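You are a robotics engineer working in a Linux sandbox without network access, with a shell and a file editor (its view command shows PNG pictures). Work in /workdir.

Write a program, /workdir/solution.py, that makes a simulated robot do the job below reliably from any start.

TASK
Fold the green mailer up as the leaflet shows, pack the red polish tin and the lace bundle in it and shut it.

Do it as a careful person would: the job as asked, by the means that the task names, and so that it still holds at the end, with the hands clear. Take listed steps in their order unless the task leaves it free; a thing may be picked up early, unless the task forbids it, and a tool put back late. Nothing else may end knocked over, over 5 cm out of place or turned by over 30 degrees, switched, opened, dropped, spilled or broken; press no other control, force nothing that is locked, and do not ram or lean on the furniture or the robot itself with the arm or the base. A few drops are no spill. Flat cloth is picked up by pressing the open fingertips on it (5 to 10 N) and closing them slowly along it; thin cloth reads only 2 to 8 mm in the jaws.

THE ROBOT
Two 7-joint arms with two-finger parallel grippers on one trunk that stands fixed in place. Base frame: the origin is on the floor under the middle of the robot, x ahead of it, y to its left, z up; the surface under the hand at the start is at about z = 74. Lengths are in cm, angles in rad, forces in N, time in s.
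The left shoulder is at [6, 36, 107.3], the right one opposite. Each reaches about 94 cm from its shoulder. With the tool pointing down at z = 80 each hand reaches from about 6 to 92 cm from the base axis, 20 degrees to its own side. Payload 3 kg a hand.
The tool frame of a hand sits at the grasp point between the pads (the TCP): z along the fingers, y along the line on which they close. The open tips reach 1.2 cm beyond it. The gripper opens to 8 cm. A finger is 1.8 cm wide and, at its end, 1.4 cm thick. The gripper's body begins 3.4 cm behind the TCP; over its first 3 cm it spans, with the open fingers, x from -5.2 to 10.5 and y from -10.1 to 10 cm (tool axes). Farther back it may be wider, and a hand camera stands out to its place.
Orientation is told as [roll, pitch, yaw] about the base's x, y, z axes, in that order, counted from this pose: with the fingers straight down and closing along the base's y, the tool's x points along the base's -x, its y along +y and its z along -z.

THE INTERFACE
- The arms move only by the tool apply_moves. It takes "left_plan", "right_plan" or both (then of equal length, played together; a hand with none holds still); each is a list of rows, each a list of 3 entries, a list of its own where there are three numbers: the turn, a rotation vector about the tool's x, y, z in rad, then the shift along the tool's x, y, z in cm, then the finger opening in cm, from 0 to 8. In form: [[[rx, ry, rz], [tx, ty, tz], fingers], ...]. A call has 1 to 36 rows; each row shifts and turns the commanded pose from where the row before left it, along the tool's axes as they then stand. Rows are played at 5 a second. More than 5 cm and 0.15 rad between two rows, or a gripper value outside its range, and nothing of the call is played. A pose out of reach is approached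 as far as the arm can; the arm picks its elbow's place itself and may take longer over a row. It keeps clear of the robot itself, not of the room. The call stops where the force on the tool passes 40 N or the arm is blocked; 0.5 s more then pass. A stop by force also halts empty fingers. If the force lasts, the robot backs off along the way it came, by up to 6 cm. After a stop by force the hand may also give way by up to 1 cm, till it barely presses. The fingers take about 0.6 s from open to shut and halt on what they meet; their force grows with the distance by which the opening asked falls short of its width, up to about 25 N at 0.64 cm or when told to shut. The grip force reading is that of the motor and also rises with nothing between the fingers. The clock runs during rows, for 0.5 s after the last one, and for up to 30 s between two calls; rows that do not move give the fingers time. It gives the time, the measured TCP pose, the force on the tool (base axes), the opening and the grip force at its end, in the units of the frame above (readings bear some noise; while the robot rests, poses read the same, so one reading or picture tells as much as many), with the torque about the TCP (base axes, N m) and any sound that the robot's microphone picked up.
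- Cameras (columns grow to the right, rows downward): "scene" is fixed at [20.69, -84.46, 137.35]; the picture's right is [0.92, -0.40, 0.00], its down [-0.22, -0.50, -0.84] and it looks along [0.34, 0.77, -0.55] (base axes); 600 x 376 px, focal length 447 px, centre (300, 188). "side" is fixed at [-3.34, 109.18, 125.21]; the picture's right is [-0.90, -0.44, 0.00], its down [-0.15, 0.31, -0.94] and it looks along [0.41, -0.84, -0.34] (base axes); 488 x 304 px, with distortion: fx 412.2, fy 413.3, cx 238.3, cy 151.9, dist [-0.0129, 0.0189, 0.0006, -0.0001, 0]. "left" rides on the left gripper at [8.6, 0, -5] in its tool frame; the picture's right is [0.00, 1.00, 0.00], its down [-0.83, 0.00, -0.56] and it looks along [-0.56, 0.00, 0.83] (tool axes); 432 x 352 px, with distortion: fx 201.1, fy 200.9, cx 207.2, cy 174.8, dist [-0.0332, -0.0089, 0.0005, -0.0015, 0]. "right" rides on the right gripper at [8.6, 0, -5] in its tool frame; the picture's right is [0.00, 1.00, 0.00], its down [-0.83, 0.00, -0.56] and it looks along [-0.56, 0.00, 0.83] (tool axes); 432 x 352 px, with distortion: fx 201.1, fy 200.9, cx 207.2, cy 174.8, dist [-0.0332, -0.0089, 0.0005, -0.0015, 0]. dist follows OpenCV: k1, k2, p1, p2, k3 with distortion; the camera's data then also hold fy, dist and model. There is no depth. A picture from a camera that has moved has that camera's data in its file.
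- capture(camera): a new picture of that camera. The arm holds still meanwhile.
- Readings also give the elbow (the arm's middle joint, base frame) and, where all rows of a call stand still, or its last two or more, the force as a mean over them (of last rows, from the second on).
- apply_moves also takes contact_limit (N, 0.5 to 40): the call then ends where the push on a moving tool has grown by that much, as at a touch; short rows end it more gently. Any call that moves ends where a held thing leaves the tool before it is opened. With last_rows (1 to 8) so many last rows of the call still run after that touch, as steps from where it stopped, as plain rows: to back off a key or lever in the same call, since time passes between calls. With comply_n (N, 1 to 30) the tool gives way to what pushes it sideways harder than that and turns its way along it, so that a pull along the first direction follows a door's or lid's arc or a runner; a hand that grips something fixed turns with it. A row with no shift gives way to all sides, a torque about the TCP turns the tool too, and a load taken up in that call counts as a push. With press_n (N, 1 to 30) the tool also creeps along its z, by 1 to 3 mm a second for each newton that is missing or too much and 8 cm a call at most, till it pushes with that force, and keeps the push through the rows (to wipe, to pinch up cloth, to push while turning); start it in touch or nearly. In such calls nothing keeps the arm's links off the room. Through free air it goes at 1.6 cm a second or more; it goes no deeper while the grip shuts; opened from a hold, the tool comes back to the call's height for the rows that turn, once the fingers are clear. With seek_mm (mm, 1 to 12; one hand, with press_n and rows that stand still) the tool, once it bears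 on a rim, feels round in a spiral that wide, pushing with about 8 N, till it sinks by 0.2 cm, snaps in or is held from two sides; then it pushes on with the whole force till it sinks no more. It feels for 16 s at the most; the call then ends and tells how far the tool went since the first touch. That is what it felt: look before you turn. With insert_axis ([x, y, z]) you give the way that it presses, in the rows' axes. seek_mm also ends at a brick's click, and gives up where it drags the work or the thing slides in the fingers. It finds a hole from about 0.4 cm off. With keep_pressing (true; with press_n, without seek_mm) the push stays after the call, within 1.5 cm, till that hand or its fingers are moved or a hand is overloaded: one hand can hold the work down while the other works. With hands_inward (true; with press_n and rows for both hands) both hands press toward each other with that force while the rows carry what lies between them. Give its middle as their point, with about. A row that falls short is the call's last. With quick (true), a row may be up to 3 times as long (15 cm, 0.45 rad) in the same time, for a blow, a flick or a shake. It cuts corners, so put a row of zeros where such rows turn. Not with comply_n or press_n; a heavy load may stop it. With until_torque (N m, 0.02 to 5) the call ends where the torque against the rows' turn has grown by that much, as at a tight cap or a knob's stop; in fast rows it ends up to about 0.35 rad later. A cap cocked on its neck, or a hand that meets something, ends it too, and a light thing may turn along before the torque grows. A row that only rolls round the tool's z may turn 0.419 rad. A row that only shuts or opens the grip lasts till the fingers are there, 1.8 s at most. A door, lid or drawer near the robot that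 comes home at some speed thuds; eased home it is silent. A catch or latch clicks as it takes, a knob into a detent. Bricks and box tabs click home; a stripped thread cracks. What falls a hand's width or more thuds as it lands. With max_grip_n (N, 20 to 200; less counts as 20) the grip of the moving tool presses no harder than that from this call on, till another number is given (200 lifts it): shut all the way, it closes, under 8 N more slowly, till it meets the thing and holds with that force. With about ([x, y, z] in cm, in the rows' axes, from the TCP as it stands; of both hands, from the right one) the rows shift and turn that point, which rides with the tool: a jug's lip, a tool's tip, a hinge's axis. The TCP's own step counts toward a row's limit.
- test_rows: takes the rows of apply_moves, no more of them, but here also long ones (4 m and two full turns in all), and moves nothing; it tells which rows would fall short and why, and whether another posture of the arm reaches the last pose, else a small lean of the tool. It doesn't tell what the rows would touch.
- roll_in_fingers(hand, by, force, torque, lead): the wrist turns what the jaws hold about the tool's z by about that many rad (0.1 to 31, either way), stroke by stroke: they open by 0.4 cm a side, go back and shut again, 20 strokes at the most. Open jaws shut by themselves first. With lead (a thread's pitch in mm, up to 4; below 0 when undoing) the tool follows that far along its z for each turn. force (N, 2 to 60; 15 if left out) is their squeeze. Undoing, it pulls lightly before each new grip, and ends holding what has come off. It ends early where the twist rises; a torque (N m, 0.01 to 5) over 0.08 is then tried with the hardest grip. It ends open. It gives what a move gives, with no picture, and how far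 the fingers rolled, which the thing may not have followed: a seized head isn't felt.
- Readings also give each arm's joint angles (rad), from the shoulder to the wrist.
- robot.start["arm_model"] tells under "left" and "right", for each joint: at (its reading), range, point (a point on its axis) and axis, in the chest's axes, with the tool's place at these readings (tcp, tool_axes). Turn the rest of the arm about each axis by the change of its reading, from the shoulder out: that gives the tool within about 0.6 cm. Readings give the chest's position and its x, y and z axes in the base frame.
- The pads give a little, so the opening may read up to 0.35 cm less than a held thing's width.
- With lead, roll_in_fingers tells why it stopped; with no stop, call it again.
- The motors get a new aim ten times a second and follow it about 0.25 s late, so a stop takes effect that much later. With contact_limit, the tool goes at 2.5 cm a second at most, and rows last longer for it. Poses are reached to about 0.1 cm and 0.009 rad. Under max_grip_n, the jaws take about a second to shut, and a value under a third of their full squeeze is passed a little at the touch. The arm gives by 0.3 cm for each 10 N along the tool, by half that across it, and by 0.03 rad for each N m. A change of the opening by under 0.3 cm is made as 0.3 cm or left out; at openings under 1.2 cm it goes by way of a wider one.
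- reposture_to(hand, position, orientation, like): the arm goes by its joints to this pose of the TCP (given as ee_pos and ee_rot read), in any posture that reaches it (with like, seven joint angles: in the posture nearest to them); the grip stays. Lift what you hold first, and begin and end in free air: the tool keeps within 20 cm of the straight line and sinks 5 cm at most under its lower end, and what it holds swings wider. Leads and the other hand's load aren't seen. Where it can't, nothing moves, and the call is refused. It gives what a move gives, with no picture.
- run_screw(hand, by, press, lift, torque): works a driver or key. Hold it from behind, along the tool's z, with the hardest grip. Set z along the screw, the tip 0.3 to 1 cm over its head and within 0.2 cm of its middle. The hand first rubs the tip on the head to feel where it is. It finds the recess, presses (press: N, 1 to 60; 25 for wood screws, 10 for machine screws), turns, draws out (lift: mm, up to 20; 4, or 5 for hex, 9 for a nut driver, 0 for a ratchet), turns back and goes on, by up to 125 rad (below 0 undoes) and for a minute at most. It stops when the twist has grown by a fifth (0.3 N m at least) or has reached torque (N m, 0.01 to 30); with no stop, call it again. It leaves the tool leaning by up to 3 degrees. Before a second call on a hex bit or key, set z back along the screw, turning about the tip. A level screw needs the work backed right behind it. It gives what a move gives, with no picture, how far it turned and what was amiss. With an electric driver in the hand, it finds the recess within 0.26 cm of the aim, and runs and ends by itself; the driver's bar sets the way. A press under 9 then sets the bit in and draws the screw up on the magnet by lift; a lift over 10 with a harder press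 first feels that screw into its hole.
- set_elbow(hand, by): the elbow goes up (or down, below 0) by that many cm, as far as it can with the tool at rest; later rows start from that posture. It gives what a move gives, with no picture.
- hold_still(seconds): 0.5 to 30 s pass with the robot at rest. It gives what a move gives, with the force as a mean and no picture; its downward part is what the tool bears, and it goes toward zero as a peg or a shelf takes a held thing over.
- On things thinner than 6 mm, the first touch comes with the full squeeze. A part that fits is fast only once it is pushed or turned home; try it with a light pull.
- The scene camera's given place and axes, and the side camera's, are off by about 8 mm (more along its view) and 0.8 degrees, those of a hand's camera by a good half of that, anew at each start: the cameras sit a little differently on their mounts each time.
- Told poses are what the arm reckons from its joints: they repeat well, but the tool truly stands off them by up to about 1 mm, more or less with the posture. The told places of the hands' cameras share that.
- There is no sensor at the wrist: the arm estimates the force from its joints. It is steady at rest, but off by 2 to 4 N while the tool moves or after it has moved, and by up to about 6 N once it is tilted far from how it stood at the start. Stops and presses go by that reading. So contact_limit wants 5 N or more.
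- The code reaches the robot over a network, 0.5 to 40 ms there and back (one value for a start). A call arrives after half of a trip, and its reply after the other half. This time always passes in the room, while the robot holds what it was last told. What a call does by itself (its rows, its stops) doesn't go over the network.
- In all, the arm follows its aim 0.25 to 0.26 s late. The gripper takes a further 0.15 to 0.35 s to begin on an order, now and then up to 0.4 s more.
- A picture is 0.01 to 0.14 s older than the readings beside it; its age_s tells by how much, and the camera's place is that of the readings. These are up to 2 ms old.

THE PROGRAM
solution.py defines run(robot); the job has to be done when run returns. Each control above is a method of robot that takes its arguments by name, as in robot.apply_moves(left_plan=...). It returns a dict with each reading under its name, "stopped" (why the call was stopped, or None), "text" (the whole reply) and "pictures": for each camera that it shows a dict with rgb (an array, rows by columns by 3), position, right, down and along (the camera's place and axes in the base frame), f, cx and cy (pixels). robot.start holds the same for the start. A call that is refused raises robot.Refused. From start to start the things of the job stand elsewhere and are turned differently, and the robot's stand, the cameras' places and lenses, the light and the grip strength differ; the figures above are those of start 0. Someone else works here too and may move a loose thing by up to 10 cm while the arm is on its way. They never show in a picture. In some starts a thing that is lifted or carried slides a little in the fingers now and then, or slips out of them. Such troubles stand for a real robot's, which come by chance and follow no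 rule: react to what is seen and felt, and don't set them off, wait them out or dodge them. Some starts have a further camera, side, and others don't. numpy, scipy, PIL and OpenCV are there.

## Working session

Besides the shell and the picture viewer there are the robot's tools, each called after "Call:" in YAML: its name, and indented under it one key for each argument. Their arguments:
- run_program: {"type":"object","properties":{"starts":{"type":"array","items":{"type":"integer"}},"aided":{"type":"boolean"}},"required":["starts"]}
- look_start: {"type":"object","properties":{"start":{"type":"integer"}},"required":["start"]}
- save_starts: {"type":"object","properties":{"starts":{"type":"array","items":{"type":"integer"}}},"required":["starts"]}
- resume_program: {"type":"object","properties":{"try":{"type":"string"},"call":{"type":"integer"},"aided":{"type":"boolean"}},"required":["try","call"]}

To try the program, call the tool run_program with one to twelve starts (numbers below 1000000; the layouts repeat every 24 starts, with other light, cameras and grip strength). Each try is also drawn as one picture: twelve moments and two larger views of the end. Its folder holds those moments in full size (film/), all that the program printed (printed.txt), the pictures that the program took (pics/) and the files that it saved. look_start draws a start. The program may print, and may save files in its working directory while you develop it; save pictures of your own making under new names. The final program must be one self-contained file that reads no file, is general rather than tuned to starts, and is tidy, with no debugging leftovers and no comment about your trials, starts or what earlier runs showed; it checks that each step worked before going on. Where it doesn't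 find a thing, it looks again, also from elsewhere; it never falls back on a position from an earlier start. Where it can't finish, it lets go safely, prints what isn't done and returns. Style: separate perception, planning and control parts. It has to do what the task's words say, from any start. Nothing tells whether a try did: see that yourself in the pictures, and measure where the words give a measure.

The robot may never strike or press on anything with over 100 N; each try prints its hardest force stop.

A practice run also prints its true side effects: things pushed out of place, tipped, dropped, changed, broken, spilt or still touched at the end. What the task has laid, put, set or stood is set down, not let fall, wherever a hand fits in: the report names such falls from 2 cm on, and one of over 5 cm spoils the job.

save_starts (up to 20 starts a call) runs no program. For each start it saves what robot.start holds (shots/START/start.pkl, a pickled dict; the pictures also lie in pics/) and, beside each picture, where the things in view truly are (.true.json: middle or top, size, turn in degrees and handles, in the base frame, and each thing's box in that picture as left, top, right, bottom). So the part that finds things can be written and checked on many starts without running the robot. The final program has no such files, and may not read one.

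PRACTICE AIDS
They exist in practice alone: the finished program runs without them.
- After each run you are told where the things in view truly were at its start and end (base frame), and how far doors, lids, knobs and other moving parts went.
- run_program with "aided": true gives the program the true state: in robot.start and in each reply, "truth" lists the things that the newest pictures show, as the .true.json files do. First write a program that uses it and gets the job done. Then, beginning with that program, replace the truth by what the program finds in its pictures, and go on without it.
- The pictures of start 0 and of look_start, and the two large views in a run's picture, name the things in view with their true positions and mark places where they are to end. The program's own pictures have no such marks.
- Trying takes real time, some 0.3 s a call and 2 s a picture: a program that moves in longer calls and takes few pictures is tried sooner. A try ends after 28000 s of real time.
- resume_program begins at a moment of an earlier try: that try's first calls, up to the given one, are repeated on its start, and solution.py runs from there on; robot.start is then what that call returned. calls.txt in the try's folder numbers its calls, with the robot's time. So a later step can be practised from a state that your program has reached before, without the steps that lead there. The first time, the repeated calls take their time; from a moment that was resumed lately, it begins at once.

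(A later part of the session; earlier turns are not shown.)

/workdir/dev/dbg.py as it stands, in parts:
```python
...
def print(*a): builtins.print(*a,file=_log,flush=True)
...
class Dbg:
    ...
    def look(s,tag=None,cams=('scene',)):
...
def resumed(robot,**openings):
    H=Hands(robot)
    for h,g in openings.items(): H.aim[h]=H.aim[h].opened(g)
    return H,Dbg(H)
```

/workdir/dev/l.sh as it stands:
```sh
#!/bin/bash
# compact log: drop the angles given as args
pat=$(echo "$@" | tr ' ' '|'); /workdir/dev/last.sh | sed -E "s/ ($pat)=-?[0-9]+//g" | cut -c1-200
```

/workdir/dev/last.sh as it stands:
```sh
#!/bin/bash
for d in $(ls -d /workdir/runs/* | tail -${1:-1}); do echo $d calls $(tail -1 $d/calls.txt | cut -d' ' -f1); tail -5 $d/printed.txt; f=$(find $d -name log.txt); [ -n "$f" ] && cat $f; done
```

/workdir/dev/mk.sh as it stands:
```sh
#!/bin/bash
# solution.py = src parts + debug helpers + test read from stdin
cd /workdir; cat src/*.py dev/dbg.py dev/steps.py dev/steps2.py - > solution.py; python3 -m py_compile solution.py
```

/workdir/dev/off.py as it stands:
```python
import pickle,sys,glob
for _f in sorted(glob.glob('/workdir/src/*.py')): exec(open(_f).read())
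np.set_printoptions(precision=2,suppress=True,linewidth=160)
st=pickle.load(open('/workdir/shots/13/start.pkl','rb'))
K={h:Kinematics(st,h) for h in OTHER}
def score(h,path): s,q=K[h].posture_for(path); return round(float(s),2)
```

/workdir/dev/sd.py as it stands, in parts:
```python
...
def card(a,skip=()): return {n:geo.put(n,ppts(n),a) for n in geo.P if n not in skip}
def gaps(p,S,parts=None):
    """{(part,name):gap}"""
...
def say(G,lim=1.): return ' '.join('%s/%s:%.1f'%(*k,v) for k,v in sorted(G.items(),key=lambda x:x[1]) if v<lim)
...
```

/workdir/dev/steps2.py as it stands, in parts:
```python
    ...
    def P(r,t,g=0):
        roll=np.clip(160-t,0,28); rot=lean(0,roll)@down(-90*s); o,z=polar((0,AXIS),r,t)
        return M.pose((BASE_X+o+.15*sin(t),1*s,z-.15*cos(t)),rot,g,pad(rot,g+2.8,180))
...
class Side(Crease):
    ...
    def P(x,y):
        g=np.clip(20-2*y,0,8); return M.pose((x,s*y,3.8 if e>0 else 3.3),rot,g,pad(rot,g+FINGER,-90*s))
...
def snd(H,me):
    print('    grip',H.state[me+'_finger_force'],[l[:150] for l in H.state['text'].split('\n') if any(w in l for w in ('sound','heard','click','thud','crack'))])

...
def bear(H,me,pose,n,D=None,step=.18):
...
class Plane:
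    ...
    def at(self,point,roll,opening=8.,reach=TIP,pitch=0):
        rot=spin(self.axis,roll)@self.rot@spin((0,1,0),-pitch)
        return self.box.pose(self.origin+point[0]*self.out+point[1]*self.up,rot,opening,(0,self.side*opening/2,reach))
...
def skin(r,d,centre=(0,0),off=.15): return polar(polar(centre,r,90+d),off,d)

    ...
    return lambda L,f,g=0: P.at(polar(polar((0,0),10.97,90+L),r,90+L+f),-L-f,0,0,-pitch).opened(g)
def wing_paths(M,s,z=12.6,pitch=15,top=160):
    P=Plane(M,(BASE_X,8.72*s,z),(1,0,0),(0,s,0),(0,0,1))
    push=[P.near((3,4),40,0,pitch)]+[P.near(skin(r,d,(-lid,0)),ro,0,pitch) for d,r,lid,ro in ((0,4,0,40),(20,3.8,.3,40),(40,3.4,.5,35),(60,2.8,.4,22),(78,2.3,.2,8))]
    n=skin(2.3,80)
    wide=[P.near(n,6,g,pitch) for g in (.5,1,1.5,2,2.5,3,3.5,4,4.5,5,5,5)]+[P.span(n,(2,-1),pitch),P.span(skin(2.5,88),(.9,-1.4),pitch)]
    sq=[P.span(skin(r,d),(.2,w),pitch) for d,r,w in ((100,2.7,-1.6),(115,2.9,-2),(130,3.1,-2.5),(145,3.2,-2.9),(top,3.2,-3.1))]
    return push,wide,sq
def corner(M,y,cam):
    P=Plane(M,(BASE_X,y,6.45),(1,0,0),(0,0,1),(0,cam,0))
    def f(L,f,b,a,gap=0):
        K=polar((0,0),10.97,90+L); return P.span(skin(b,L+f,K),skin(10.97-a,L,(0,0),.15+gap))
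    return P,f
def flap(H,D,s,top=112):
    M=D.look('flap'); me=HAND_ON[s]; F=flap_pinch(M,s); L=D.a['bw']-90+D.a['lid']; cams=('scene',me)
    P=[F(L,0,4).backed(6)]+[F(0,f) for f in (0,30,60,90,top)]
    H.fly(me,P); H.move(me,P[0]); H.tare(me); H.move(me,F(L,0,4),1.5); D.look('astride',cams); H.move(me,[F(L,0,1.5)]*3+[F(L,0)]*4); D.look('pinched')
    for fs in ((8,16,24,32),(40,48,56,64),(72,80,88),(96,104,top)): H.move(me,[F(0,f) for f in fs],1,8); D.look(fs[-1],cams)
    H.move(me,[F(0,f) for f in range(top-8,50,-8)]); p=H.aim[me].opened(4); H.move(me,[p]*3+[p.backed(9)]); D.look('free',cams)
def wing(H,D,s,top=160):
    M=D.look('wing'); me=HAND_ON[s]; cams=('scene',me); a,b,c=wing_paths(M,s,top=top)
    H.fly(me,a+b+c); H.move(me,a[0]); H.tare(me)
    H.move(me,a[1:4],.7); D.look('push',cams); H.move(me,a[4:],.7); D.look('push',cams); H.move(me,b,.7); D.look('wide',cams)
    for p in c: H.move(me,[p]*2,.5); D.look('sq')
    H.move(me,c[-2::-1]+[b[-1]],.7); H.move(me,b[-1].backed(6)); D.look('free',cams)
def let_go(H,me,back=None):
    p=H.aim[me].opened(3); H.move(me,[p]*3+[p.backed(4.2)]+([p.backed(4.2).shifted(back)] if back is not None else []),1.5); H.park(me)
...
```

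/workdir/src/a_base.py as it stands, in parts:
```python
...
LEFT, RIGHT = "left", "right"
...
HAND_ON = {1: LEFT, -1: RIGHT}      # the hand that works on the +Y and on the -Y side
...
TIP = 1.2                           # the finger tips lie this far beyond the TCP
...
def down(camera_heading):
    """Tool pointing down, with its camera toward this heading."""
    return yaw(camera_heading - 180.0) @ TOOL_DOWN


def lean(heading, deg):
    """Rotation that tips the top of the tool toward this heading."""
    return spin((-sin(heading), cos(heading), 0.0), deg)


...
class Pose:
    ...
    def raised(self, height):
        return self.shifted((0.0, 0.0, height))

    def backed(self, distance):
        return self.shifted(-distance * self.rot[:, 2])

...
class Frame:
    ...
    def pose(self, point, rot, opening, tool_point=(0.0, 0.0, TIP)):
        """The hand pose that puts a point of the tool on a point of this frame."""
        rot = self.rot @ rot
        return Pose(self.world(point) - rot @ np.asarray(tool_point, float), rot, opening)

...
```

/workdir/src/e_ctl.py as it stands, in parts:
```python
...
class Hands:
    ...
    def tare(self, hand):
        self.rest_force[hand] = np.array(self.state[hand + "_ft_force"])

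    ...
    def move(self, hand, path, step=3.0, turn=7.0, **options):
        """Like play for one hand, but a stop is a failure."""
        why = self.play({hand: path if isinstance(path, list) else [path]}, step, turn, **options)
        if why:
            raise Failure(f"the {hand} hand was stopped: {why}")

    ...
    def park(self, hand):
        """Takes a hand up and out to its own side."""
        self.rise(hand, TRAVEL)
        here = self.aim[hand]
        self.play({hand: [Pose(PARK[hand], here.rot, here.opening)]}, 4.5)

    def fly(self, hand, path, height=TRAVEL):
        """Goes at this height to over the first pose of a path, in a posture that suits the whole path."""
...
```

Call:
resume_program:
  try: "067_start13"
  call: 507
  aided: true

```text
start 13: the program ran to its end; ended at 496 s after 35 calls; force stops 0; side effects: none; picture: runs/071_start13/film.png
truly, at the start (base frame, cm): green mailer middle [51.3, 9.3, 74.1], turned -83.0 degrees; red polish tin middle [58.0, 37.8, 75.0], turned -47.0 degrees; green mailer inside top [51.7, 9.4, 74.3], turned -83.0 degrees; lace bundle middle [46.5, -24.9, 74.8], turned -71.0 degrees; green mailer right back ear middle [61.3, -1.5, 74.1], turned to 0.0 degrees (shut 90.0, open 0.0); green mailer right inner wall middle [53.7, -10.4, 74.1], turned to 0.0 degrees (shut 90.0, open 0.0); green mailer right wall top middle [53.3, -7.0, 74.1], turned to 0.0 degrees (shut 90.0, open 0.0); green mailer right lid wing middle [70.0, 0.5, 74.1], turned to 0.0 degrees (shut 90.0, open 0.0); green mailer right outer wall middle [52.8, -3.6, 74.1], turned to -0.0 degrees (shut 90.0, open 0.0); green mailer left inner wall middle [48.8, 29.1, 74.1], turned to 0.0 degrees (shut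 90.0, open 0.0); green mailer left wall top middle [49.2, 25.7, 74.1], turned to 0.0 degrees (shut 90.0, open 0.0); green mailer left back ear middle [58.4, 22.3, 74.1], turned to 0.0 degrees (shut 90.0, open 0.0); green mailer left outer wall middle [49.7, 22.2, 74.1], turned to -0.0 degrees (shut 90.0, open 0.0); leaflet middle [84.8, -32.5, 87.3], turned -77.0 degrees; green mailer left lid wing middle [67.3, 22.4, 74.1], turned to 0.0 degrees (shut 90.0, open 0.0); green mailer right front ear middle [44.1, -3.6, 74.1], turned to -0.0 degrees (shut 90.0, open 0.0)
truly, at the end (base frame, cm): green mailer middle [51.9, 9.9, 74.1], turned -90.0 degrees; red polish tin middle [58.0, 37.8, 75.0], turned -47.0 degrees; green mailer inside top [52.3, 9.9, 74.3], turned -90.0 degrees; lace bundle middle [46.5, -24.9, 74.8], turned -71.0 degrees; green mailer left lid wing middle [57.8, 20.9, 86.0], turned to -0.9 degrees (shut 90.0, open 0.0); green mailer left wall top middle [52.0, 19.4, 80.5], turned to 88.3 degrees (shut 90.0, open 0.0); green mailer tuck flap middle [57.8, 9.9, 94.2], turned to 0.9 degrees (shut 90.0, open 0.0); green mailer left outer wall middle [52.0, 19.8, 77.3], turned to 89.6 degrees (shut 90.0, open 0.0); green mailer left inner wall middle [52.0, 19.1, 77.4], turned to 91.1 degrees (shut 90.0, open 0.0); green mailer right lid wing middle [55.3, 0.9, 86.0], turned to 83.3 degrees (shut 90.0, open 0.0); green mailer lid middle [57.7, 9.9, 85.9], turned to -1.2 degrees (shut 90.0, open 0.0); green mailer right wall top middle [51.9, 0.4, 80.5], turned to 88.9 degrees (shut 90.0, open 0.0); green mailer front wall middle [46.3, 10.0, 77.3], turned to 89.9 degrees (shut 90.0, open 0.0); green mailer right outer wall middle [51.9, 0.1, 77.3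], turned to 89.6 degrees (shut 90.0, open 0.0); green mailer right inner wall middle [51.9, 0.8, 77.4], turned to 90.5 degrees (shut 90.0, open 0.0)
truly, parts that move: green mailer right back ear turns from 90 (shut) to 0 (open) degrees: 0 at the start, 0 to 0 on the way, 0 at the end; green mailer right inner wall turns from 90 (shut) to 0 (open) degrees: 0 at the start, 0 to 90.5 on the way, 90.5 at the end; green mailer right wall top turns from 90 (shut) to 0 (open) degrees: 0 at the start, 0 to 88.9 on the way, 88.9 at the end; green mailer right lid wing turns from 90 (shut) to 0 (open) degrees: 0 at the start, 0 to 159 on the way, 83.3 at the end; green mailer right outer wall turns from 90 (shut) to 0 (open) degrees: -0 at the start, -0 to 89.6 on the way, 89.6 at the end; green mailer left inner wall turns from 90 (shut) to 0 (open) degrees: 0 at the start, 0 to 91.1 on the way, 91.1 at the end; green mailer left wall top turns from 90 (shut) to 0 (open) degrees: 0 at the start, 0 to 88.3 on the way, 88.3 at the end; green mailer left back ear turns from 90 (shut) to 0 (open) degrees: 0 at the start, 0 to 89.5 on the way, 89.5 at the end
```

```bash
cd /workdir; dev/l.sh fw lbe lfe liw low lwt rbe rfe riw row rwt
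```

```text
/workdir/runs/071_start13 calls 542
wing | bw=89 | 51.9 10.0 z74.2 yaw0 tilt0 | L[-1  2  1]/0.29 R[-1  0 -2]/2.95 t458
   fly right 0.75 0.24 [-0.41  0.2   0.2   1.96  0.73  2.07  0.65]
push | bw=91 lid=5 rlw=37 | 52.0 10.0 z74.3 yaw0 tilt1 | L[ 0  4 -1]/0.29 R[ 1 -2 -1]/0.00 t472
push | bw=90 rlw=81 | 52.1 10.1 z74.2 yaw1 tilt0 | L[1 4 0]/0.29 R[ 0 -2  0]/0.00 t473
wide | bw=90 rlw=84 | 52.0 10.0 z74.3 yaw0 tilt1 | L[-1  4  2]/0.29 R[ 2 -3 -1]/3.74 t477
sq | bw=90 lid=2 rlw=97 | 52.0 10.0 z74.3 yaw0 tilt1 | L[-1  5  1]/0.29 R[ 1 -3 -1]/3.17 t478
sq | bw=90 lid=2 rlw=113 | 52.0 10.0 z74.3 yaw0 tilt1 | L[-1  4  1]/0.29 R[ 1 -3  0]/3.17 t479
sq | bw=90 rlw=129 | 52.0 10.0 z74.3 yaw1 tilt1 | L[0 4 1]/0.29 R[ 0 -3 -1]/2.56 t480
sq | bw=90 rlw=143 | 52.1 10.0 z74.3 yaw1 tilt1 | L[0 4 1]/0.29 R[ 2 -3 -1]/2.12 t482
sq | bw=90 rlw=159 | 52.0 10.0 z74.3 yaw1 tilt1 | L[0 3 1]/0.29 R[ 0 -3 -2]/1.37 t483
free | bw=90 rlw=83 | 51.9 9.9 z74.3 yaw0 tilt1 | L[0 1 0]/0.29 R[ 0  0 -1]/3.82 t486
take | rlw=83 | 51.9 9.9 z74.1 yaw0 tilt0 | L[0 2 0]/2.99 R[ 0  0 -2]/3.82 t496
   fly right -0.02 -0.43 [-0.08 -0.41  0.2   2.41  0.09  1.13  1.65]
e 426, in run
    try: f(robot)
         ~^^^^^^^
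  File "solution.py", line 814, in run
    wing(H,D,-1); H.park(RIGHT); let_go(H,LEFT); take_front2(H,D,1); flap(H,D,1,108); wing(H,D,1)
                                                 ~~~~~~~~~~~^^^^^^^
  File "solution.py", line 810, in take_front2
    H.fly(ot,[pre.shifted(M.rot@(-3,0,0)),F(t)]); H.move(ot,[pre.shifted(M.rot@(-3,0,0)),pre]); H.tare(ot); H.move(ot,F(t,3),1.5); H.move(ot,[F(t,1.5)]*3+[F(t)]*4); return D.look('front held')
    ~~~~~^^^^^^^^^^^^^^^^^^^^^^^^^^^^^^^^^^^^^^^
  File "solution.py", line 323, in fly
    raise Failure(f"the {hand} hand cannot reach its work")
<run_path>.Failure: the right hand cannot reach its work
```

```bash
cd /workdir; python3 - <<'E'
s=open('dev/steps2.py').read()
s=s.replace("(145,3.2,-2.9),(top,3.2,-3.1))]","(145,3.2,-2.9),(160,3.2,-3.1))]\n    sq+=[P.at((.15,-3.2),0,g,TIP,pitch) for g in (.9,top)]").replace('pitch=15,top=160','pitch=15,top=.5').replace('def wing(H,D,s,top=160)','def wing(H,D,s,top=.5)')
s+='''
def side_hold(M,s):
    rot=lean(180,25)@down(180); return lambda g=0: M.pose((-3.6,9.49*s,5.2),rot,g,(0,0,0))
def take_side(H,D,s):
    M=D.look('take'); me=HAND_ON[s]; F=side_hold(M,s); pre=F(3.5).backed(4)
    H.fly(me,[pre,F()]); H.move(me,pre); H.tare(me); H.move(me,F(3.5),1.5); H.move(me,[F(2)]*3+[F()]*4); return D.look('side held')
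'''
open('dev/steps2.py','w').write(s)
E
dev/mk.sh <<'E'
@guarded
def run(robot):
    H,D=resumed(robot)
    take_side(H,D,-1); flap(H,D,1,110); wing(H,D,1); H.park(LEFT); let_go(H,RIGHT); take_side(H,D,1); wing(H,D,-1); H.park(RIGHT); let_go(H,LEFT); D.look('end',('scene','left','right'))
E
```

```text
(no output)
```

Call:
resume_program:
  try: "071_start13"
  call: 542
  aided: true

```text
start 13: the program ran to its end; ended at 606 s after 114 calls; force stops 0; side effects: none; picture: runs/072_start13/film.png
truly, at the start (base frame, cm): green mailer middle [51.3, 9.3, 74.1], turned -83.0 degrees; red polish tin middle [58.0, 37.8, 75.0], turned -47.0 degrees; green mailer inside top [51.7, 9.4, 74.3], turned -83.0 degrees; lace bundle middle [46.5, -24.9, 74.8], turned -71.0 degrees; green mailer right back ear middle [61.3, -1.5, 74.1], turned to 0.0 degrees (shut 90.0, open 0.0); green mailer right inner wall middle [53.7, -10.4, 74.1], turned to 0.0 degrees (shut 90.0, open 0.0); green mailer right wall top middle [53.3, -7.0, 74.1], turned to 0.0 degrees (shut 90.0, open 0.0); green mailer right lid wing middle [70.0, 0.5, 74.1], turned to 0.0 degrees (shut 90.0, open 0.0); green mailer right outer wall middle [52.8, -3.6, 74.1], turned to -0.0 degrees (shut 90.0, open 0.0); green mailer left inner wall middle [48.8, 29.1, 74.1], turned to 0.0 degrees (shut 90.0, open 0.0); green mailer left wall top middle [49.2, 25.7, 74.1], turned to 0.0 degrees (shut 90.0, open 0.0); green mailer left back ear middle [58.4, 22.3, 74.1], turned to 0.0 degrees (shut 90.0, open 0.0); green mailer left outer wall middle [49.7, 22.2, 74.1], turned to -0.0 degrees (shut 90.0, open 0.0); leaflet middle [84.8, -32.5, 87.3], turned -77.0 degrees; green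 mailer left lid wing middle [67.3, 22.4, 74.1], turned to 0.0 degrees (shut 90.0, open 0.0); green mailer right front ear middle [44.1, -3.6, 74.1], turned to -0.0 degrees (shut 90.0, open 0.0)
truly, at the end (base frame, cm): green mailer middle [52.0, 9.8, 74.1], turned -90.0 degrees; red polish tin middle [58.0, 37.8, 75.0], turned -47.0 degrees; green mailer inside top [52.4, 9.8, 74.3], turned -90.0 degrees; lace bundle middle [46.5, -24.9, 74.8], turned -71.0 degrees; green mailer left lid wing middle [55.3, 18.3, 86.0], turned to 94.2 degrees (shut 90.0, open 0.0); green mailer left wall top middle [52.0, 19.4, 80.5], turned to 86.9 degrees (shut 90.0, open 0.0); green mailer tuck flap middle [55.4, 9.8, 93.1], turned to 52.2 degrees (shut 90.0, open 0.0); green mailer left outer wall middle [52.0, 19.7, 77.3], turned to 89.6 degrees (shut 90.0, open 0.0); green mailer left inner wall middle [52.0, 19.0, 77.4], turned to 92.4 degrees (shut 90.0, open 0.0); green mailer lid middle [57.6, 9.8, 85.9], turned to 0.3 degrees (shut 90.0, open 0.0); green mailer right lid wing middle [55.3, 1.4, 86.0], turned to 96.6 degrees (shut 90.0, open 0.0); green mailer right wall top middle [51.9, 0.3, 80.5], turned to 86.9 degrees (shut 90.0, open 0.0); green mailer front wall middle [46.3, 9.9, 77.3], turned to 89.9 degrees (shut 90.0, open 0.0); green mailer right outer wall middle [51.9, 0.0, 77.3], turned to 89.6 degrees (shut 90.0, open 0.0); green mailer right inner wall middle [51.9, 0.7, 77.4], turned to 92.4 degrees (shut 90.0, open 0.0)
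truly, parts that move: green mailer right back ear turns from 90 (shut) to 0 (open) degrees: 0 at the start, 0 to 90 on the way, 90 at the end; green mailer right inner wall turns from 90 (shut) to 0 (open) degrees: 0 at the start, 0 to 92.4 on the way, 92.4 at the end; green mailer right wall top turns from 90 (shut) to 0 (open) degrees: 0 at the start, 0 to 88.9 on the way, 86.9 at the end; green mailer right lid wing turns from 90 (shut) to 0 (open) degrees: 0 at the start, 0 to 172 on the way, 96.6 at the end; green mailer right outer wall turns from 90 (shut) to 0 (open) degrees: -0 at the start, -0 to 90.4 on the way, 89.6 at the end; green mailer left inner wall turns from 90 (shut) to 0 (open) degrees: 0 at the start, 0 to 92.4 on the way, 92.4 at the end; green mailer left wall top turns from 90 (shut) to 0 (open) degrees: 0 at the start, 0 to 88.3 on the way, 86.9 at the end; green mailer left back ear turns from 90 (shut) to 0 (open) degrees: 0 at the start, 0 to 89.5 on the way, 89.5 at the end
```

```bash
cd /workdir; dev/l.sh fw lbe lfe liw low lwt rbe rfe riw row rwt
```

```text
/workdir/runs/072_start13 calls 656
take | rlw=83 | 51.9 9.9 z74.1 yaw0 tilt0 | L[0 2 0]/2.99 R[ 0  0 -1]/3.82 t496
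   fly right 0.44 0.35 [-1.62  1.43  2.15  2.6  -1.37  1.52  1.06]
side held | bw=90 rlw=83 | 52.0 9.8 z74.2 yaw0 tilt0 | L[ 2  2 -2]/2.99 R[0 0 1]/0.97 t506
flap | bw=90 rlw=83 | 52.0 9.8 z74.2 yaw0 tilt0 | L[ 2  2 -2]/2.99 R[0 0 1]/0.97 t506
   fly left 0.79 -0.01 [-1.28  0.05  0.7   2.25  0.96  1.8   0.73]
astride | bw=90 rlw=83 | 51.9 9.8 z74.2 yaw0 tilt0 | L[-2  0 -2]/4.00 R[1 0 0]/0.97 t515
pinched | bw=90 rlw=83 | 51.9 9.8 z74.2 yaw0 tilt0 | L[-2 -1 -1]/0.29 R[ 1 -1  0]/0.97 t518
32 | bw=90 lid=2 rlw=83 tf=28 | 52.1 9.8 z74.2 yaw-1 tilt0 | L[-1 -1  3]/0.29 R[ 1  0 -1]/0.97 t519
64 | bw=90 lid=2 rlw=83 tf=61 | 52.1 9.8 z74.2 yaw-1 tilt0 | L[-1  0  0]/0.29 R[ 2  1 -1]/0.97 t520
88 | bw=90 lid=2 rlw=83 tf=86 | 52.1 9.8 z74.2 yaw-1 tilt0 | L[-2 -1  2]/0.29 R[ 1 -1  0]/0.97 t522
110 | lid=3 rlw=83 tf=108 | 52.1 9.8 z74.2 yaw-1 tilt0 | L[-2 -2  4]/0.29 R[ 2  1 -1]/0.97 t523
free | bw=90 rlw=83 tf=52 | 52.0 9.8 z74.2 yaw-1 tilt0 | L[ 1 -1 -1]/4.00 R[ 1 -1 -1]/0.97 t528
wing | bw=90 rlw=83 tf=52 | 52.0 9.8 z74.2 yaw-1 tilt0 | L[ 1 -1 -1]/4.00 R[ 1 -1 -1]/0.97 t528
push | bw=91 lid=6 llw=38 rlw=83 tf=52 | 51.9 9.9 z74.4 yaw0 tilt1 | L[ 1  3 -3]/0.00 R[ 0 -3 -2]/0.97 t536
push | bw=90 llw=80 rlw=83 tf=52 | 52.1 9.7 z74.2 yaw-2 tilt0 | L[-2  1 -1]/0.00 R[ 1 -2 -1]/0.97 t537
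wide | bw=90 lid=2 llw=83 rlw=83 tf=52 | 52.0 9.8 z74.3 yaw-1 tilt1 | L[-1  2 -2]/3.74 R[ 0 -2  0]/0.97 t541
sq | bw=90 lid=3 llw=96 rlw=83 tf=52 | 52.0 9.8 z74.4 yaw-1 tilt1 | L[ 0  1 -2]/3.17 R[-1 -1  0]/0.97 t542
sq | bw=90 lid=3 llw=112 rlw=83 tf=52 | 52.0 9.8 z74.4 yaw-1 tilt1 | L[-1  4 -3]/3.17 R[-1 -2  0]/0.97 t543
sq | bw=90 lid=2 llw=125 rlw=83 tf=52 | 52.1 9.8 z74.3 yaw-1 tilt1 | L[-1  2 -2]/2.77 R[ 0 -2  0]/0.97 t544
sq | bw=90 lid=2 llw=143 rlw=83 tf=52 | 52.0 9.8 z74.3 yaw-1 tilt1 | L[-2  3 -2]/2.12 R[ 0 -1  0]/0.97 t545
sq | bw=90 llw=162 rlw=83 tf=52 | 52.0 9.8 z74.3 yaw-1 tilt1 | L[-1  1 -1]/1.19 R[ 0 -2  0]/0.97 t546
sq | bw=90 llw=170 rlw=83 tf=52 | 52.0 9.8 z74.3 yaw-1 tilt1 | L[-3  2 -3]/0.86 R[ 1 -2 -1]/0.97 t547
sq | bw=90 llw=172 rlw=83 tf=52 | 52.0 9.8 z74.3 yaw-1 tilt1 | L[-5  2 -3]/0.65 R[ 1 -1 -1]/0.97 t549
free | bw=90 llw=94 rlw=83 tf=52 | 52.0 9.9 z74.2 yaw0 tilt0 | L[-1  0 -2]/3.74 R[ 1 -1 -1]/0.97 t552
take | llw=94 rlw=83 tf=52 | 51.9 9.9 z74.1 yaw0 tilt0 | L[-2  0 -1]/3.74 R[ 1  1 -1]/2.95 t560
   fly left 0.51 0.02 [-1.97  1.46  2.08  2.64 -1.36  1.38  0.73]
side held | bw=90 llw=94 tf=52 | 52.0 9.8 z74.2 yaw0 tilt0 | L[0 1 0]/0.97 R[-1  0 -1]/2.95 t572
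wing | bw=90 llw=94 tf=52 | 52.0 9.8 z74.2 yaw0 tilt0 | L[0 1 0]/0.97 R[-1  0 -1]/2.95 t572
push | bw=90 llw=94 rlw=83 tf=52 | 52.0 9.8 z74.2 yaw0 tilt0 | L[0 2 0]/0.97 R[0 0 1]/0.00 t580
push | bw=90 llw=94 rlw=83 tf=52 | 52.0 9.8 z74.2 yaw0 tilt0 | L[0 1 0]/0.97 R[0 0 0]/0.00 t582
wide | bw=90 llw=94 rlw=89 tf=52 | 52.0 9.8 z74.2 yaw0 tilt0 | L[ 0  2 -1]/0.97 R[1 0 0]/3.74 t586
sq | bw=90 llw=94 rlw=101 tf=52 | 52.0 9.8 z74.2 yaw0 tilt0 | L[ 0  1 -1]/0.97 R[-1 -1 -1]/3.17 t587
sq | bw=90 llw=94 rlw=115 tf=52 | 52.0 9.9 z74.2 yaw0 tilt0 | L[ 0  2 -1]/0.97 R[ 0 -1  0]/3.17 t588
sq | bw=90 llw=94 rlw=128 tf=52 | 52.0 9.9 z74.2 yaw0 tilt0 | L[-1  2  0]/0.97 R[ 0 -1  1]/2.77 t589
sq | bw=90 llw=94 rlw=143 tf=52 | 52.1 9.9 z74.2 yaw0 tilt1 | L[ 0  1 -1]/0.97 R[-1 -1  1]/2.20 t590
sq | bw=90 llw=94 rlw=160 tf=52 | 52.1 9.9 z74.2 yaw0 tilt0 | L[-1  2  1]/0.97 R[-1 -1  0]/1.40 t592
sq | bw=90 llw=94 rlw=171 tf=52 | 52.0 9.9 z74.2 yaw0 tilt0 | L[-1  2 -1]/0.97 R[-1 -2  1]/0.79 t593
sq | bw=90 llw=94 rlw=172 tf=52 | 52.0 9.9 z74.2 yaw0 tilt0 | L[ 0  2 -1]/0.97 R[-2 -1  1]/0.68 t594
free | bw=90 llw=94 rlw=97 tf=52 | 52.0 9.9 z74.2 yaw0 tilt0 | L[ 0  0 -2]/0.97 R[1 1 0]/3.74 t597
end | llw=94 rlw=97 tf=52 | 52.0 9.8 z74.1 yaw0 tilt0 | L[ 1 -1  0]/2.95 R[0 1 0]/3.74 t606
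```

```bash
cd /workdir; cat >> dev/steps2.py <<'E'
def shut(H,D,me=LEFT):
    M=D.look('shut'); cam=1 if me==LEFT else -1; P,f=corner(M,0,cam); cams=('scene',me)
    A=[f(*w) for w in ((0,48,3.4,-.2,1),(0,55,3.4,0,1),(8,68,3.4,.8,.5),(16,80,3.4,1.5,.1),(28,92,3.4,2.2),(40,102,3.4,2.8),(50,110,3.4,3),(57,110,3.4,3),(63,109,3.2,3),(69,104,3,3))]
    B=[P.at(skin(8,69),0,g) for g in (4.5,5,5.5,6,6)]+[P.at(skin(r,L),0,6) for r,L in ((8.5,76),(9,82),(9.5,87),(9.5,89))]
    H.fly(me,[A[0].backed(4)]+A+B); H.move(me,A[0].backed(4)); H.tare(me)
    for i,p in enumerate(A): H.move(me,[p]*2,.6); snd(H,me); D.look(i,cams if i in(1,4,7) else ('scene',))
    H.move(me,B[:5],.5); D.look('released')
    for p in B[5:]: H.move(me,p,.3); snd(H,me); D.look('down')
    bear(H,me,B[-1],20,D); H.move(me,H.aim[me].raised(1),.2); D.look('eased'); H.move(me,H.aim[me].raised(12),1); D.look('up',cams); H.robot.hold_still(seconds=10); D.look('later')
E
dev/mk.sh <<'E'
@guarded
def run(robot):
    H,D=resumed(robot)
    shut(H,D)
E
```

```text
(no output)
```

Call:
resume_program:
  try: "072_start13"
  call: 656
  aided: true

```text
start 13: the program ran to its end; ended at 654 s after 54 calls; force stops 0; side effects: none; picture: runs/073_start13/film.png
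truly, at the start (base frame, cm): green mailer middle [51.3, 9.3, 74.1], turned -83.0 degrees; red polish tin middle [58.0, 37.8, 75.0], turned -47.0 degrees; green mailer inside top [51.7, 9.4, 74.3], turned -83.0 degrees; lace bundle middle [46.5, -24.9, 74.8], turned -71.0 degrees; green mailer right back ear middle [61.3, -1.5, 74.1], turned to 0.0 degrees (shut 90.0, open 0.0); green mailer right inner wall middle [53.7, -10.4, 74.1], turned to 0.0 degrees (shut 90.0, open 0.0); green mailer right wall top middle [53.3, -7.0, 74.1], turned to 0.0 degrees (shut 90.0, open 0.0); green mailer right lid wing middle [70.0, 0.5, 74.1], turned to 0.0 degrees (shut 90.0, open 0.0); green mailer right outer wall middle [52.8, -3.6, 74.1], turned to -0.0 degrees (shut 90.0, open 0.0); green mailer left inner wall middle [48.8, 29.1, 74.1], turned to 0.0 degrees (shut 90.0, open 0.0); green mailer left wall top middle [49.2, 25.7, 74.1], turned to 0.0 degrees (shut 90.0, open 0.0); green mailer left back ear middle [58.4, 22.3, 74.1], turned to 0.0 degrees (shut 90.0, open 0.0); green mailer left outer wall middle [49.7, 22.2, 74.1], turned to -0.0 degrees (shut 90.0, open 0.0); leaflet middle [84.8, -32.5, 87.3], turned -77.0 degrees; green mailer left lid wing middle [67.3, 22.4, 74.1], turned to 0.0 degrees (shut 90.0, open 0.0); green mailer right front ear middle [44.1, -3.6, 74.1], turned to -0.0 degrees (shut 90.0, open 0.0)
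truly, at the end (base frame, cm): green mailer middle [50.5, 10.0, 74.1], turned -90.0 degrees; red polish tin middle [58.0, 37.8, 75.0], turned -47.0 degrees; lace bundle middle [46.5, -24.9, 74.8], turned -71.0 degrees; green mailer tuck flap middle [44.3, 10.0, 86.4], turned to 42.6 degrees (shut 90.0, open 0.0); green mailer lid middle [51.5, 10.0, 83.6], turned to 53.6 degrees (shut 90.0, open 0.0); green mailer left lid wing middle [50.2, 18.5, 81.7], turned to 94.9 degrees (shut 90.0, open 0.0); green mailer right lid wing middle [50.1, 1.5, 81.8], turned to 96.2 degrees (shut 90.0, open 0.0); green mailer front wall middle [44.9, 10.0, 77.3], turned to 90.9 degrees (shut 90.0, open 0.0); green mailer left wall top middle [50.5, 19.5, 80.5], turned to 86.9 degrees (shut 90.0, open 0.0); green mailer right wall top middle [50.4, 0.4, 80.5], turned to 86.9 degrees (shut 90.0, open 0.0); green mailer left inner wall middle [50.5, 19.1, 77.4], turned to 92.4 degrees (shut 90.0, open 0.0); green mailer back wall middle [56.1, 9.9, 77.3], turned to 91.2 degrees (shut 90.0, open 0.0); green mailer left outer wall middle [50.5, 19.8, 77.3], turned to 89.6 degrees (shut 90.0, open 0.0); green mailer right outer wall middle [50.4, 0.1, 77.3], turned to 89.6 degrees (shut 90.0, open 0.0)
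truly, parts that move: green mailer right back ear turns from 90 (shut) to 0 (open) degrees: 0 at the start, 0 to 0 on the way, 0 at the end; green mailer right inner wall turns from 90 (shut) to 0 (open) degrees: 0 at the start, 0 to 92.4 on the way, 92.4 at the end; green mailer right wall top turns from 90 (shut) to 0 (open) degrees: 0 at the start, 0 to 88.9 on the way, 86.9 at the end; green mailer right lid wing turns from 90 (shut) to 0 (open) degrees: 0 at the start, 0 to 172 on the way, 96.2 at the end; green mailer right outer wall turns from 90 (shut) to 0 (open) degrees: -0 at the start, -0 to 90.4 on the way, 89.6 at the end; green mailer left inner wall turns from 90 (shut) to 0 (open) degrees: 0 at the start, 0 to 92.4 on the way, 92.4 at the end; green mailer left wall top turns from 90 (shut) to 0 (open) degrees: 0 at the start, 0 to 88.3 on the way, 86.9 at the end; green mailer left back ear turns from 90 (shut) to 0 (open) degrees: 0 at the start, 0 to 0 on the way, 0 at the end
```

```bash
cd /workdir; dev/l.sh fw lbe lfe liw low lwt rbe rfe riw row rwt | grep -v "grip.*\[\]"
```

```text
/workdir/runs/073_start13 calls 710
shut | llw=95 rlw=96 tf=52 | 52.0 9.8 z74.1 yaw0 tilt0 | L[ 0  2 -2]/2.95 R[1 1 1]/3.82 t607
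0 | bw=90 llw=95 rlw=96 tf=52 | 52.0 9.8 z74.1 yaw0 tilt0 | L[-1 -2  0]/4.18 R[0 0 0]/3.82 t615
1 | bw=90 llw=95 rlw=96 tf=57 | 52.0 9.8 z74.1 yaw0 tilt0 | L[0 1 2]/4.46 R[ 1 -1  0]/3.82 t616
2 | bw=91 lid=8 llw=95 rlw=96 tf=68 | 52.0 9.9 z74.1 yaw0 tilt0 | L[ 0 -1  1]/4.46 R[3 0 0]/3.82 t617
3 | bw=91 lid=14 llw=95 rlw=96 tf=82 | 51.8 9.9 z74.1 yaw0 tilt0 | L[ 1 -2  2]/4.18 R[2 0 0]/3.82 t619
4 | bw=91 lid=26 llw=95 rlw=96 tf=95 | 51.9 9.8 z74.1 yaw0 tilt0 | L[ 0 -2  1]/4.18 R[1 0 0]/3.82 t620
5 | bw=91 lid=39 llw=95 rlw=96 tf=100 | 52.3 9.9 z74.1 yaw0 tilt0 | L[-1 -3  4]/4.28 R[ 1  1 -1]/3.82 t622
6 | bw=91 lid=53 llw=95 rlw=96 tf=95 | 53.0 9.8 z74.1 yaw0 tilt0 | L[-1 -1  0]/4.00 R[1 0 0]/3.82 t624
7 | bw=91 lid=61 llw=95 rlw=96 tf=79 | 53.8 9.8 z74.1 yaw0 tilt0 | L[0 0 0]/3.89 R[1 0 0]/3.82 t625
8 | bw=91 lid=67 llw=95 rlw=96 tf=72 | 54.0 9.8 z74.1 yaw0 tilt0 | L[-1 -1  1]/3.89 R[1 0 0]/3.82 t626
9 | bw=91 lid=72 llw=95 rlw=96 tf=64 | 54.1 9.8 z74.1 yaw0 tilt0 | L[ 0 -2  0]/3.89 R[1 0 0]/3.82 t628
released | bw=91 lid=70 llw=95 rlw=96 tf=55 | 53.3 9.8 z74.1 yaw0 tilt0 | L[ 1 -1  1]/6.01 R[0 0 0]/3.82 t630
down | bw=91 lid=76 llw=95 rlw=96 tf=55 | 52.9 9.7 z74.3 yaw0 tilt1 | L[ 1 -2  1]/6.01 R[0 0 0]/3.82 t631
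down | bw=91 lid=81 llw=95 rlw=96 tf=55 | 52.1 9.8 z74.1 yaw0 tilt0 | L[ 1 -1  1]/5.98 R[0 0 0]/3.82 t632
down | bw=91 lid=85 llw=95 rlw=96 tf=53 | 51.7 9.8 z74.1 yaw0 tilt0 | L[ 1 -2  1]/6.05 R[0 0 0]/3.82 t634
down | bw=91 lid=86 llw=95 rlw=96 tf=45 | 51.7 9.8 z74.1 yaw0 tilt0 | L[ 2 -1  7]/6.05 R[0 0 0]/3.82 t635
0 | bw=91 lid=86 llw=95 rlw=96 tf=42 | 51.7 9.8 z74.1 yaw0 tilt0 | L[2 0 8]/6.05 R[ 0 -1 -1]/3.82 t636
1 | bw=91 lid=87 llw=95 rlw=96 tf=38 | 51.7 9.8 z74.1 yaw0 tilt0 | L[ 4 -2 13]/6.05 R[ 1 -1  0]/3.82 t637
2 | bw=91 lid=87 llw=95 rlw=96 tf=37 | 51.7 9.8 z74.1 yaw0 tilt0 | L[ 5 -3 15]/6.08 R[ 1 -1  0]/3.82 t638
3 | bw=91 lid=87 llw=95 rlw=96 tf=35 | 51.7 9.8 z74.1 yaw0 tilt0 | L[ 5 -5 17]/6.08 R[ 1 -1  0]/3.82 t638
4 | bw=91 lid=87 llw=95 rlw=96 tf=34 | 51.7 9.8 z74.1 yaw0 tilt0 | L[ 4 -5 21]/6.08 R[ 1 -1  0]/3.82 t639
eased | bw=91 lid=87 llw=95 rlw=96 tf=39 | 51.4 10.0 z74.1 yaw0 tilt0 | L[ 1 -3  2]/6.01 R[ 1 -1  0]/3.82 t641
up | bw=91 lid=54 llw=95 rlw=96 tf=43 | 50.5 10.0 z74.1 yaw0 tilt0 | L[ 0 -1 -1]/6.01 R[ 1 -1  0]/3.82 t644
later | bw=91 lid=54 llw=95 rlw=96 tf=43 | 50.5 10.0 z74.1 yaw0 tilt0 | L[ 0 -1 -1]/6.01 R[ 1 -1  0]/3.82 t644
```

```bash
cd /workdir; python3 - <<'E'
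s=open('dev/steps2.py').read()
a=s.index('    A=[f(*w) for w in ((0,48'); b=s.index('    H.fly(me,[A[0].backed(4)]+A+B)')
s=s[:a]+'''    A=[f(*w) for w in ((0,48,4,-.3,1),(0,56,4,0,1),(8,70,4.1,1.3,.7),(16,82,4.2,3,.4),(26,91,4.2,4.8,.2),(38,99,4.2,6,0),(48,105,4.2,6),(56,110,4.2,6),(62,109,4.2,6),(68,104,3.6,6))]
    B=[P.at(skin(5,68),0,g) for g in (7.5,8,8)]+[P.at(skin(r,L),0,8) for r,L in ((6,70),(7,73),(8,77),(9,82),(9.5,87),(9.5,89))]
'''+s[b:]
open('dev/steps2.py','w').write(s)
E
cat > tmp/t.py <<'E'
exec(open('/workdir/dev/sd.py').read())
A=dict(fw=90,bw=90,llw=94,rlw=94,**{s+k:90 for s in 'lr' for k in('fe','be','ow','wt','iw')})
P,f=corner(O,0,1)
for w in ((0,48,4,-.3,1),(0,56,4,0,1),(8,70,4.1,1.3,.7),(16,82,4.2,3,.4),(26,91,4.2,4.8,.2),(38,99,4.2,6,0),(48,105,4.2,6),(56,110,4.2,6),(62,109,4.2,6),(68,104,3.6,6)):
    p=f(*w); print(w,round(p.opening,1),round(np.degrees(np.arctan2(-p.rot[0,2],-p.rot[2,2]))),say(gaps(p,card(dict(A,lid=w[0],tf=w[1])))))
E
python3 tmp/t.py; dev/mk.sh <<'E'
@guarded
def run(robot):
    H,D=resumed(robot)
    shut(H,D)
E
```

```text
(0, 48, 4, -0.3, 1) 4.7 32 f-/tf:-0.2 f+/lid:0.7 f+/tf:0.7
(0, 56, 4, 0, 1) 5.0 28 f-/tf:-0.1 f+/lid:0.9 f+/tf:0.9
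(8, 70, 4.1, 1.3, 0.7) 5.5 23 f-/tf:0.0 f+/lid:0.8
(16, 82, 4.2, 3, 0.4) 6.0 23 f-/tf:0.1 f+/lid:0.3
(26, 91, 4.2, 4.8, 0.2) 6.7 21 f-/tf:0.0 f+/lid:0.2
(38, 99, 4.2, 6, 0) 7.0 14 f+/lid:-0.0 f-/tf:0.1 body/lid:0.9 body/tf:0.9
(48, 105, 4.2, 6) 6.6 2 f+/lid:-0.1 f-/tf:0.0 body/lid:0.7 body/tf:0.7
(56, 110, 4.2, 6) 6.3 -7 f+/lid:0.1 f-/tf:0.2 body/lid:0.6 body/tf:0.6 cam/lid:1.0 cam/tf:1.0
(62, 109, 4.2, 6) 6.3 -13 f+/lid:0.1 f-/tf:0.1 body/lid:0.6 body/tf:0.6 f-/fw:0.7
(68, 104, 3.6, 6) 6.4 -13 f+/lid:-0.0 f-/tf:0.2 f-/fw:0.3
```

Call:
resume_program:
  try: "072_start13"
  call: 656
  aided: true

```text
start 13: the program ran to its end; ended at 654 s after 55 calls; force stops 0; side effects: none; picture: runs/074_start13/film.png
truly, at the start (base frame, cm): green mailer middle [51.3, 9.3, 74.1], turned -83.0 degrees; red polish tin middle [58.0, 37.8, 75.0], turned -47.0 degrees; green mailer inside top [51.7, 9.4, 74.3], turned -83.0 degrees; lace bundle middle [46.5, -24.9, 74.8], turned -71.0 degrees; green mailer right back ear middle [61.3, -1.5, 74.1], turned to 0.0 degrees (shut 90.0, open 0.0); green mailer right inner wall middle [53.7, -10.4, 74.1], turned to 0.0 degrees (shut 90.0, open 0.0); green mailer right wall top middle [53.3, -7.0, 74.1], turned to 0.0 degrees (shut 90.0, open 0.0); green mailer right lid wing middle [70.0, 0.5, 74.1], turned to 0.0 degrees (shut 90.0, open 0.0); green mailer right outer wall middle [52.8, -3.6, 74.1], turned to -0.0 degrees (shut 90.0, open 0.0); green mailer left inner wall middle [48.8, 29.1, 74.1], turned to 0.0 degrees (shut 90.0, open 0.0); green mailer left wall top middle [49.2, 25.7, 74.1], turned to 0.0 degrees (shut 90.0, open 0.0); green mailer left back ear middle [58.4, 22.3, 74.1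], turned to 0.0 degrees (shut 90.0, open 0.0); green mailer left outer wall middle [49.7, 22.2, 74.1], turned to -0.0 degrees (shut 90.0, open 0.0); leaflet middle [84.8, -32.5, 87.3], turned -77.0 degrees; green mailer left lid wing middle [67.3, 22.4, 74.1], turned to 0.0 degrees (shut 90.0, open 0.0); green mailer right front ear middle [44.1, -3.6, 74.1], turned to -0.0 degrees (shut 90.0, open 0.0)
truly, at the end (base frame, cm): green mailer middle [46.9, 9.7, 74.1], turned -90.0 degrees; red polish tin middle [58.0, 37.8, 75.0], turned -47.0 degrees; lace bundle middle [46.5, -24.9, 74.8], turned -71.0 degrees; green mailer lid middle [46.9, 9.7, 80.2], turned to 91.3 degrees (shut 90.0, open 0.0); green mailer left wall top middle [46.9, 19.3, 80.5], turned to 86.9 degrees (shut 90.0, open 0.0); green mailer right wall top middle [46.9, 0.2, 80.5], turned to 86.9 degrees (shut 90.0, open 0.0); green mailer front wall middle [41.2, 9.7, 77.3], turned to 89.2 degrees (shut 90.0, open 0.0); green mailer tuck flap middle [41.5, 9.7, 77.2], turned to 88.3 degrees (shut 90.0, open 0.0); green mailer left lid wing middle [47.0, 18.2, 77.9], turned to 94.9 degrees (shut 90.0, open 0.0); green mailer right lid wing middle [47.0, 1.3, 77.9], turned to 95.7 degrees (shut 90.0, open 0.0); green mailer back wall middle [52.5, 9.8, 77.3], turned to 91.1 degrees (shut 90.0, open 0.0); green mailer left inner wall middle [46.9, 18.9, 77.4], turned to 92.4 degrees (shut 90.0, open 0.0); green mailer right inner wall middle [46.9, 0.6, 77.4], turned to 92.5 degrees (shut 90.0, open 0.0); green mailer left outer wall middle [46.9, 19.6, 77.3], turned to 89.6 degrees (shut 90.0, open 0.0); green mailer right outer wall middle [46.9, -0.1, 77.3], turned to 89.6 degrees (shut 90.0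, open 0.0)
truly, parts that move: green mailer right back ear turns from 90 (shut) to 0 (open) degrees: 0 at the start, 0 to 0 on the way, 0 at the end; green mailer right inner wall turns from 90 (shut) to 0 (open) degrees: 0 at the start, 0 to 92.5 on the way, 92.5 at the end; green mailer right wall top turns from 90 (shut) to 0 (open) degrees: 0 at the start, 0 to 86.9 on the way, 86.9 at the end; green mailer right lid wing turns from 90 (shut) to 0 (open) degrees: 0 at the start, 0 to 96.3 on the way, 95.7 at the end; green mailer right outer wall turns from 90 (shut) to 0 (open) degrees: -0 at the start, -0 to 89.6 on the way, 89.6 at the end; green mailer left inner wall turns from 90 (shut) to 0 (open) degrees: 0 at the start, 0 to 92.4 on the way, 92.4 at the end; green mailer left wall top turns from 90 (shut) to 0 (open) degrees: 0 at the start, 0 to 86.9 on the way, 86.9 at the end; green mailer left back ear turns from 90 (shut) to 0 (open) degrees: 0 at the start, 0 to 0 on the way, 0 at the end
```

```bash
cd /workdir; dev/l.sh fw lbe lfe liw low lwt rbe rfe riw row rwt | grep -v "grip.*\[\]"
```

```text
/workdir/runs/074_start13 calls 711
shut | llw=95 rlw=96 tf=52 | 52.0 9.8 z74.1 yaw0 tilt0 | L[ 0  2 -2]/2.95 R[1 1 1]/3.82 t607
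0 | bw=90 llw=95 rlw=96 tf=52 | 52.0 9.8 z74.1 yaw0 tilt0 | L[ 0  1 -1]/4.75 R[ 0  1 -1]/3.82 t613
1 | bw=90 llw=95 rlw=96 tf=56 | 52.0 9.9 z74.1 yaw0 tilt0 | L[ 0  1 -2]/5.08 R[ 0  1 -1]/3.82 t614
2 | bw=91 lid=7 llw=95 rlw=96 tf=70 | 51.7 9.8 z74.1 yaw0 tilt0 | L[1 1 0]/5.47 R[0 1 0]/3.82 t616
3 | bw=91 lid=13 llw=95 rlw=96 tf=87 | 51.4 9.8 z74.1 yaw0 tilt0 | L[0 2 1]/5.98 R[0 1 1]/3.82 t617
4 | bw=91 lid=16 llw=95 rlw=96 tf=102 | 51.4 9.8 z74.1 yaw0 tilt0 | L[1 0 2]/6.73 R[1 1 0]/3.82 t619
5 | bw=91 lid=29 llw=95 rlw=96 tf=108 | 51.4 9.8 z74.1 yaw0 tilt0 | L[-2  1  3]/7.16 R[ 1  1 -1]/3.82 t621
6 | bw=91 lid=41 llw=95 rlw=96 tf=113 | 51.5 9.8 z74.1 yaw0 tilt0 | L[-1 -1  2]/6.66 R[ 1  1 -1]/3.82 t622
7 | bw=91 lid=51 llw=95 rlw=96 tf=117 | 51.5 9.8 z74.1 yaw0 tilt0 | L[0 0 2]/6.26 R[ 1  1 -1]/3.82 t624
8 | bw=91 lid=58 llw=95 rlw=96 tf=115 | 51.6 9.7 z74.1 yaw0 tilt0 | L[0 1 2]/6.26 R[ 1  0 -1]/3.82 t625
9 | bw=91 lid=64 llw=95 rlw=96 tf=112 | 51.6 9.7 z74.1 yaw0 tilt0 | L[ 1 -2  4]/6.34 R[ 1  0 -1]/3.82 t626
released | bw=91 lid=60 llw=95 rlw=96 tf=105 | 49.3 9.7 z74.1 yaw0 tilt0 | L[2 1 0]/7.99 R[ 1  0 -1]/3.82 t628
down | bw=91 lid=63 llw=95 rlw=96 tf=104 | 48.3 9.7 z74.1 yaw0 tilt0 | L[1 1 2]/7.99 R[ 1  0 -1]/3.82 t630
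down | bw=91 lid=72 llw=95 rlw=96 tf=102 | 47.4 9.8 z74.1 yaw0 tilt0 | L[1 0 2]/7.99 R[ 1  0 -1]/3.82 t631
down | bw=91 lid=82 llw=95 rlw=96 tf=96 | 47.0 9.8 z74.1 yaw0 tilt0 | L[2 0 0]/7.99 R[ 1  0 -1]/3.82 t632
down | bw=91 lid=87 llw=95 rlw=96 tf=93 | 47.0 9.8 z74.1 yaw0 tilt0 | L[1 1 2]/7.99 R[ 1  0 -1]/3.82 t633
0 | bw=91 lid=89 llw=95 rlw=96 tf=91 | 47.0 9.8 z74.1 yaw0 tilt0 | L[1 2 4]/7.99 R[ 1  0 -1]/3.82 t634
1 | bw=91 lid=91 llw=95 rlw=96 tf=88 | 46.9 9.7 z74.1 yaw0 tilt0 | L[1 2 4]/7.99 R[ 1  0 -1]/3.82 t635
2 | bw=91 lid=91 llw=95 rlw=96 tf=88 | 46.9 9.7 z74.1 yaw0 tilt0 | L[0 2 9]/7.99 R[ 1  0 -1]/3.82 t636
3 | bw=91 lid=91 llw=95 rlw=96 tf=88 | 46.9 9.7 z74.1 yaw0 tilt0 | L[ 0 -2 10]/7.99 R[ 1  0 -1]/3.82 t637
4 | bw=91 lid=91 llw=95 rlw=96 tf=88 | 46.9 9.7 z74.1 yaw0 tilt0 | L[-1 -2 16]/7.99 R[1 0 0]/3.82 t638
5 | bw=91 lid=91 llw=95 rlw=96 tf=88 | 46.9 9.7 z74.1 yaw0 tilt0 | L[-3  0 22]/7.96 R[1 0 0]/3.82 t639
eased | bw=91 lid=91 llw=95 rlw=96 tf=88 | 46.9 9.7 z74.1 yaw0 tilt0 | L[ 1 -1  2]/7.99 R[1 0 0]/3.82 t640
up | bw=91 lid=91 llw=95 rlw=96 tf=88 | 46.9 9.7 z74.1 yaw0 tilt0 | L[ 0  0 -3]/7.99 R[ 0  0 -1]/3.82 t643
later | bw=91 lid=91 llw=95 rlw=96 tf=88 | 46.9 9.7 z74.1 yaw0 tilt0 | L[ 0  0 -3]/7.99 R[ 0  0 -1]/3.82 t643
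```

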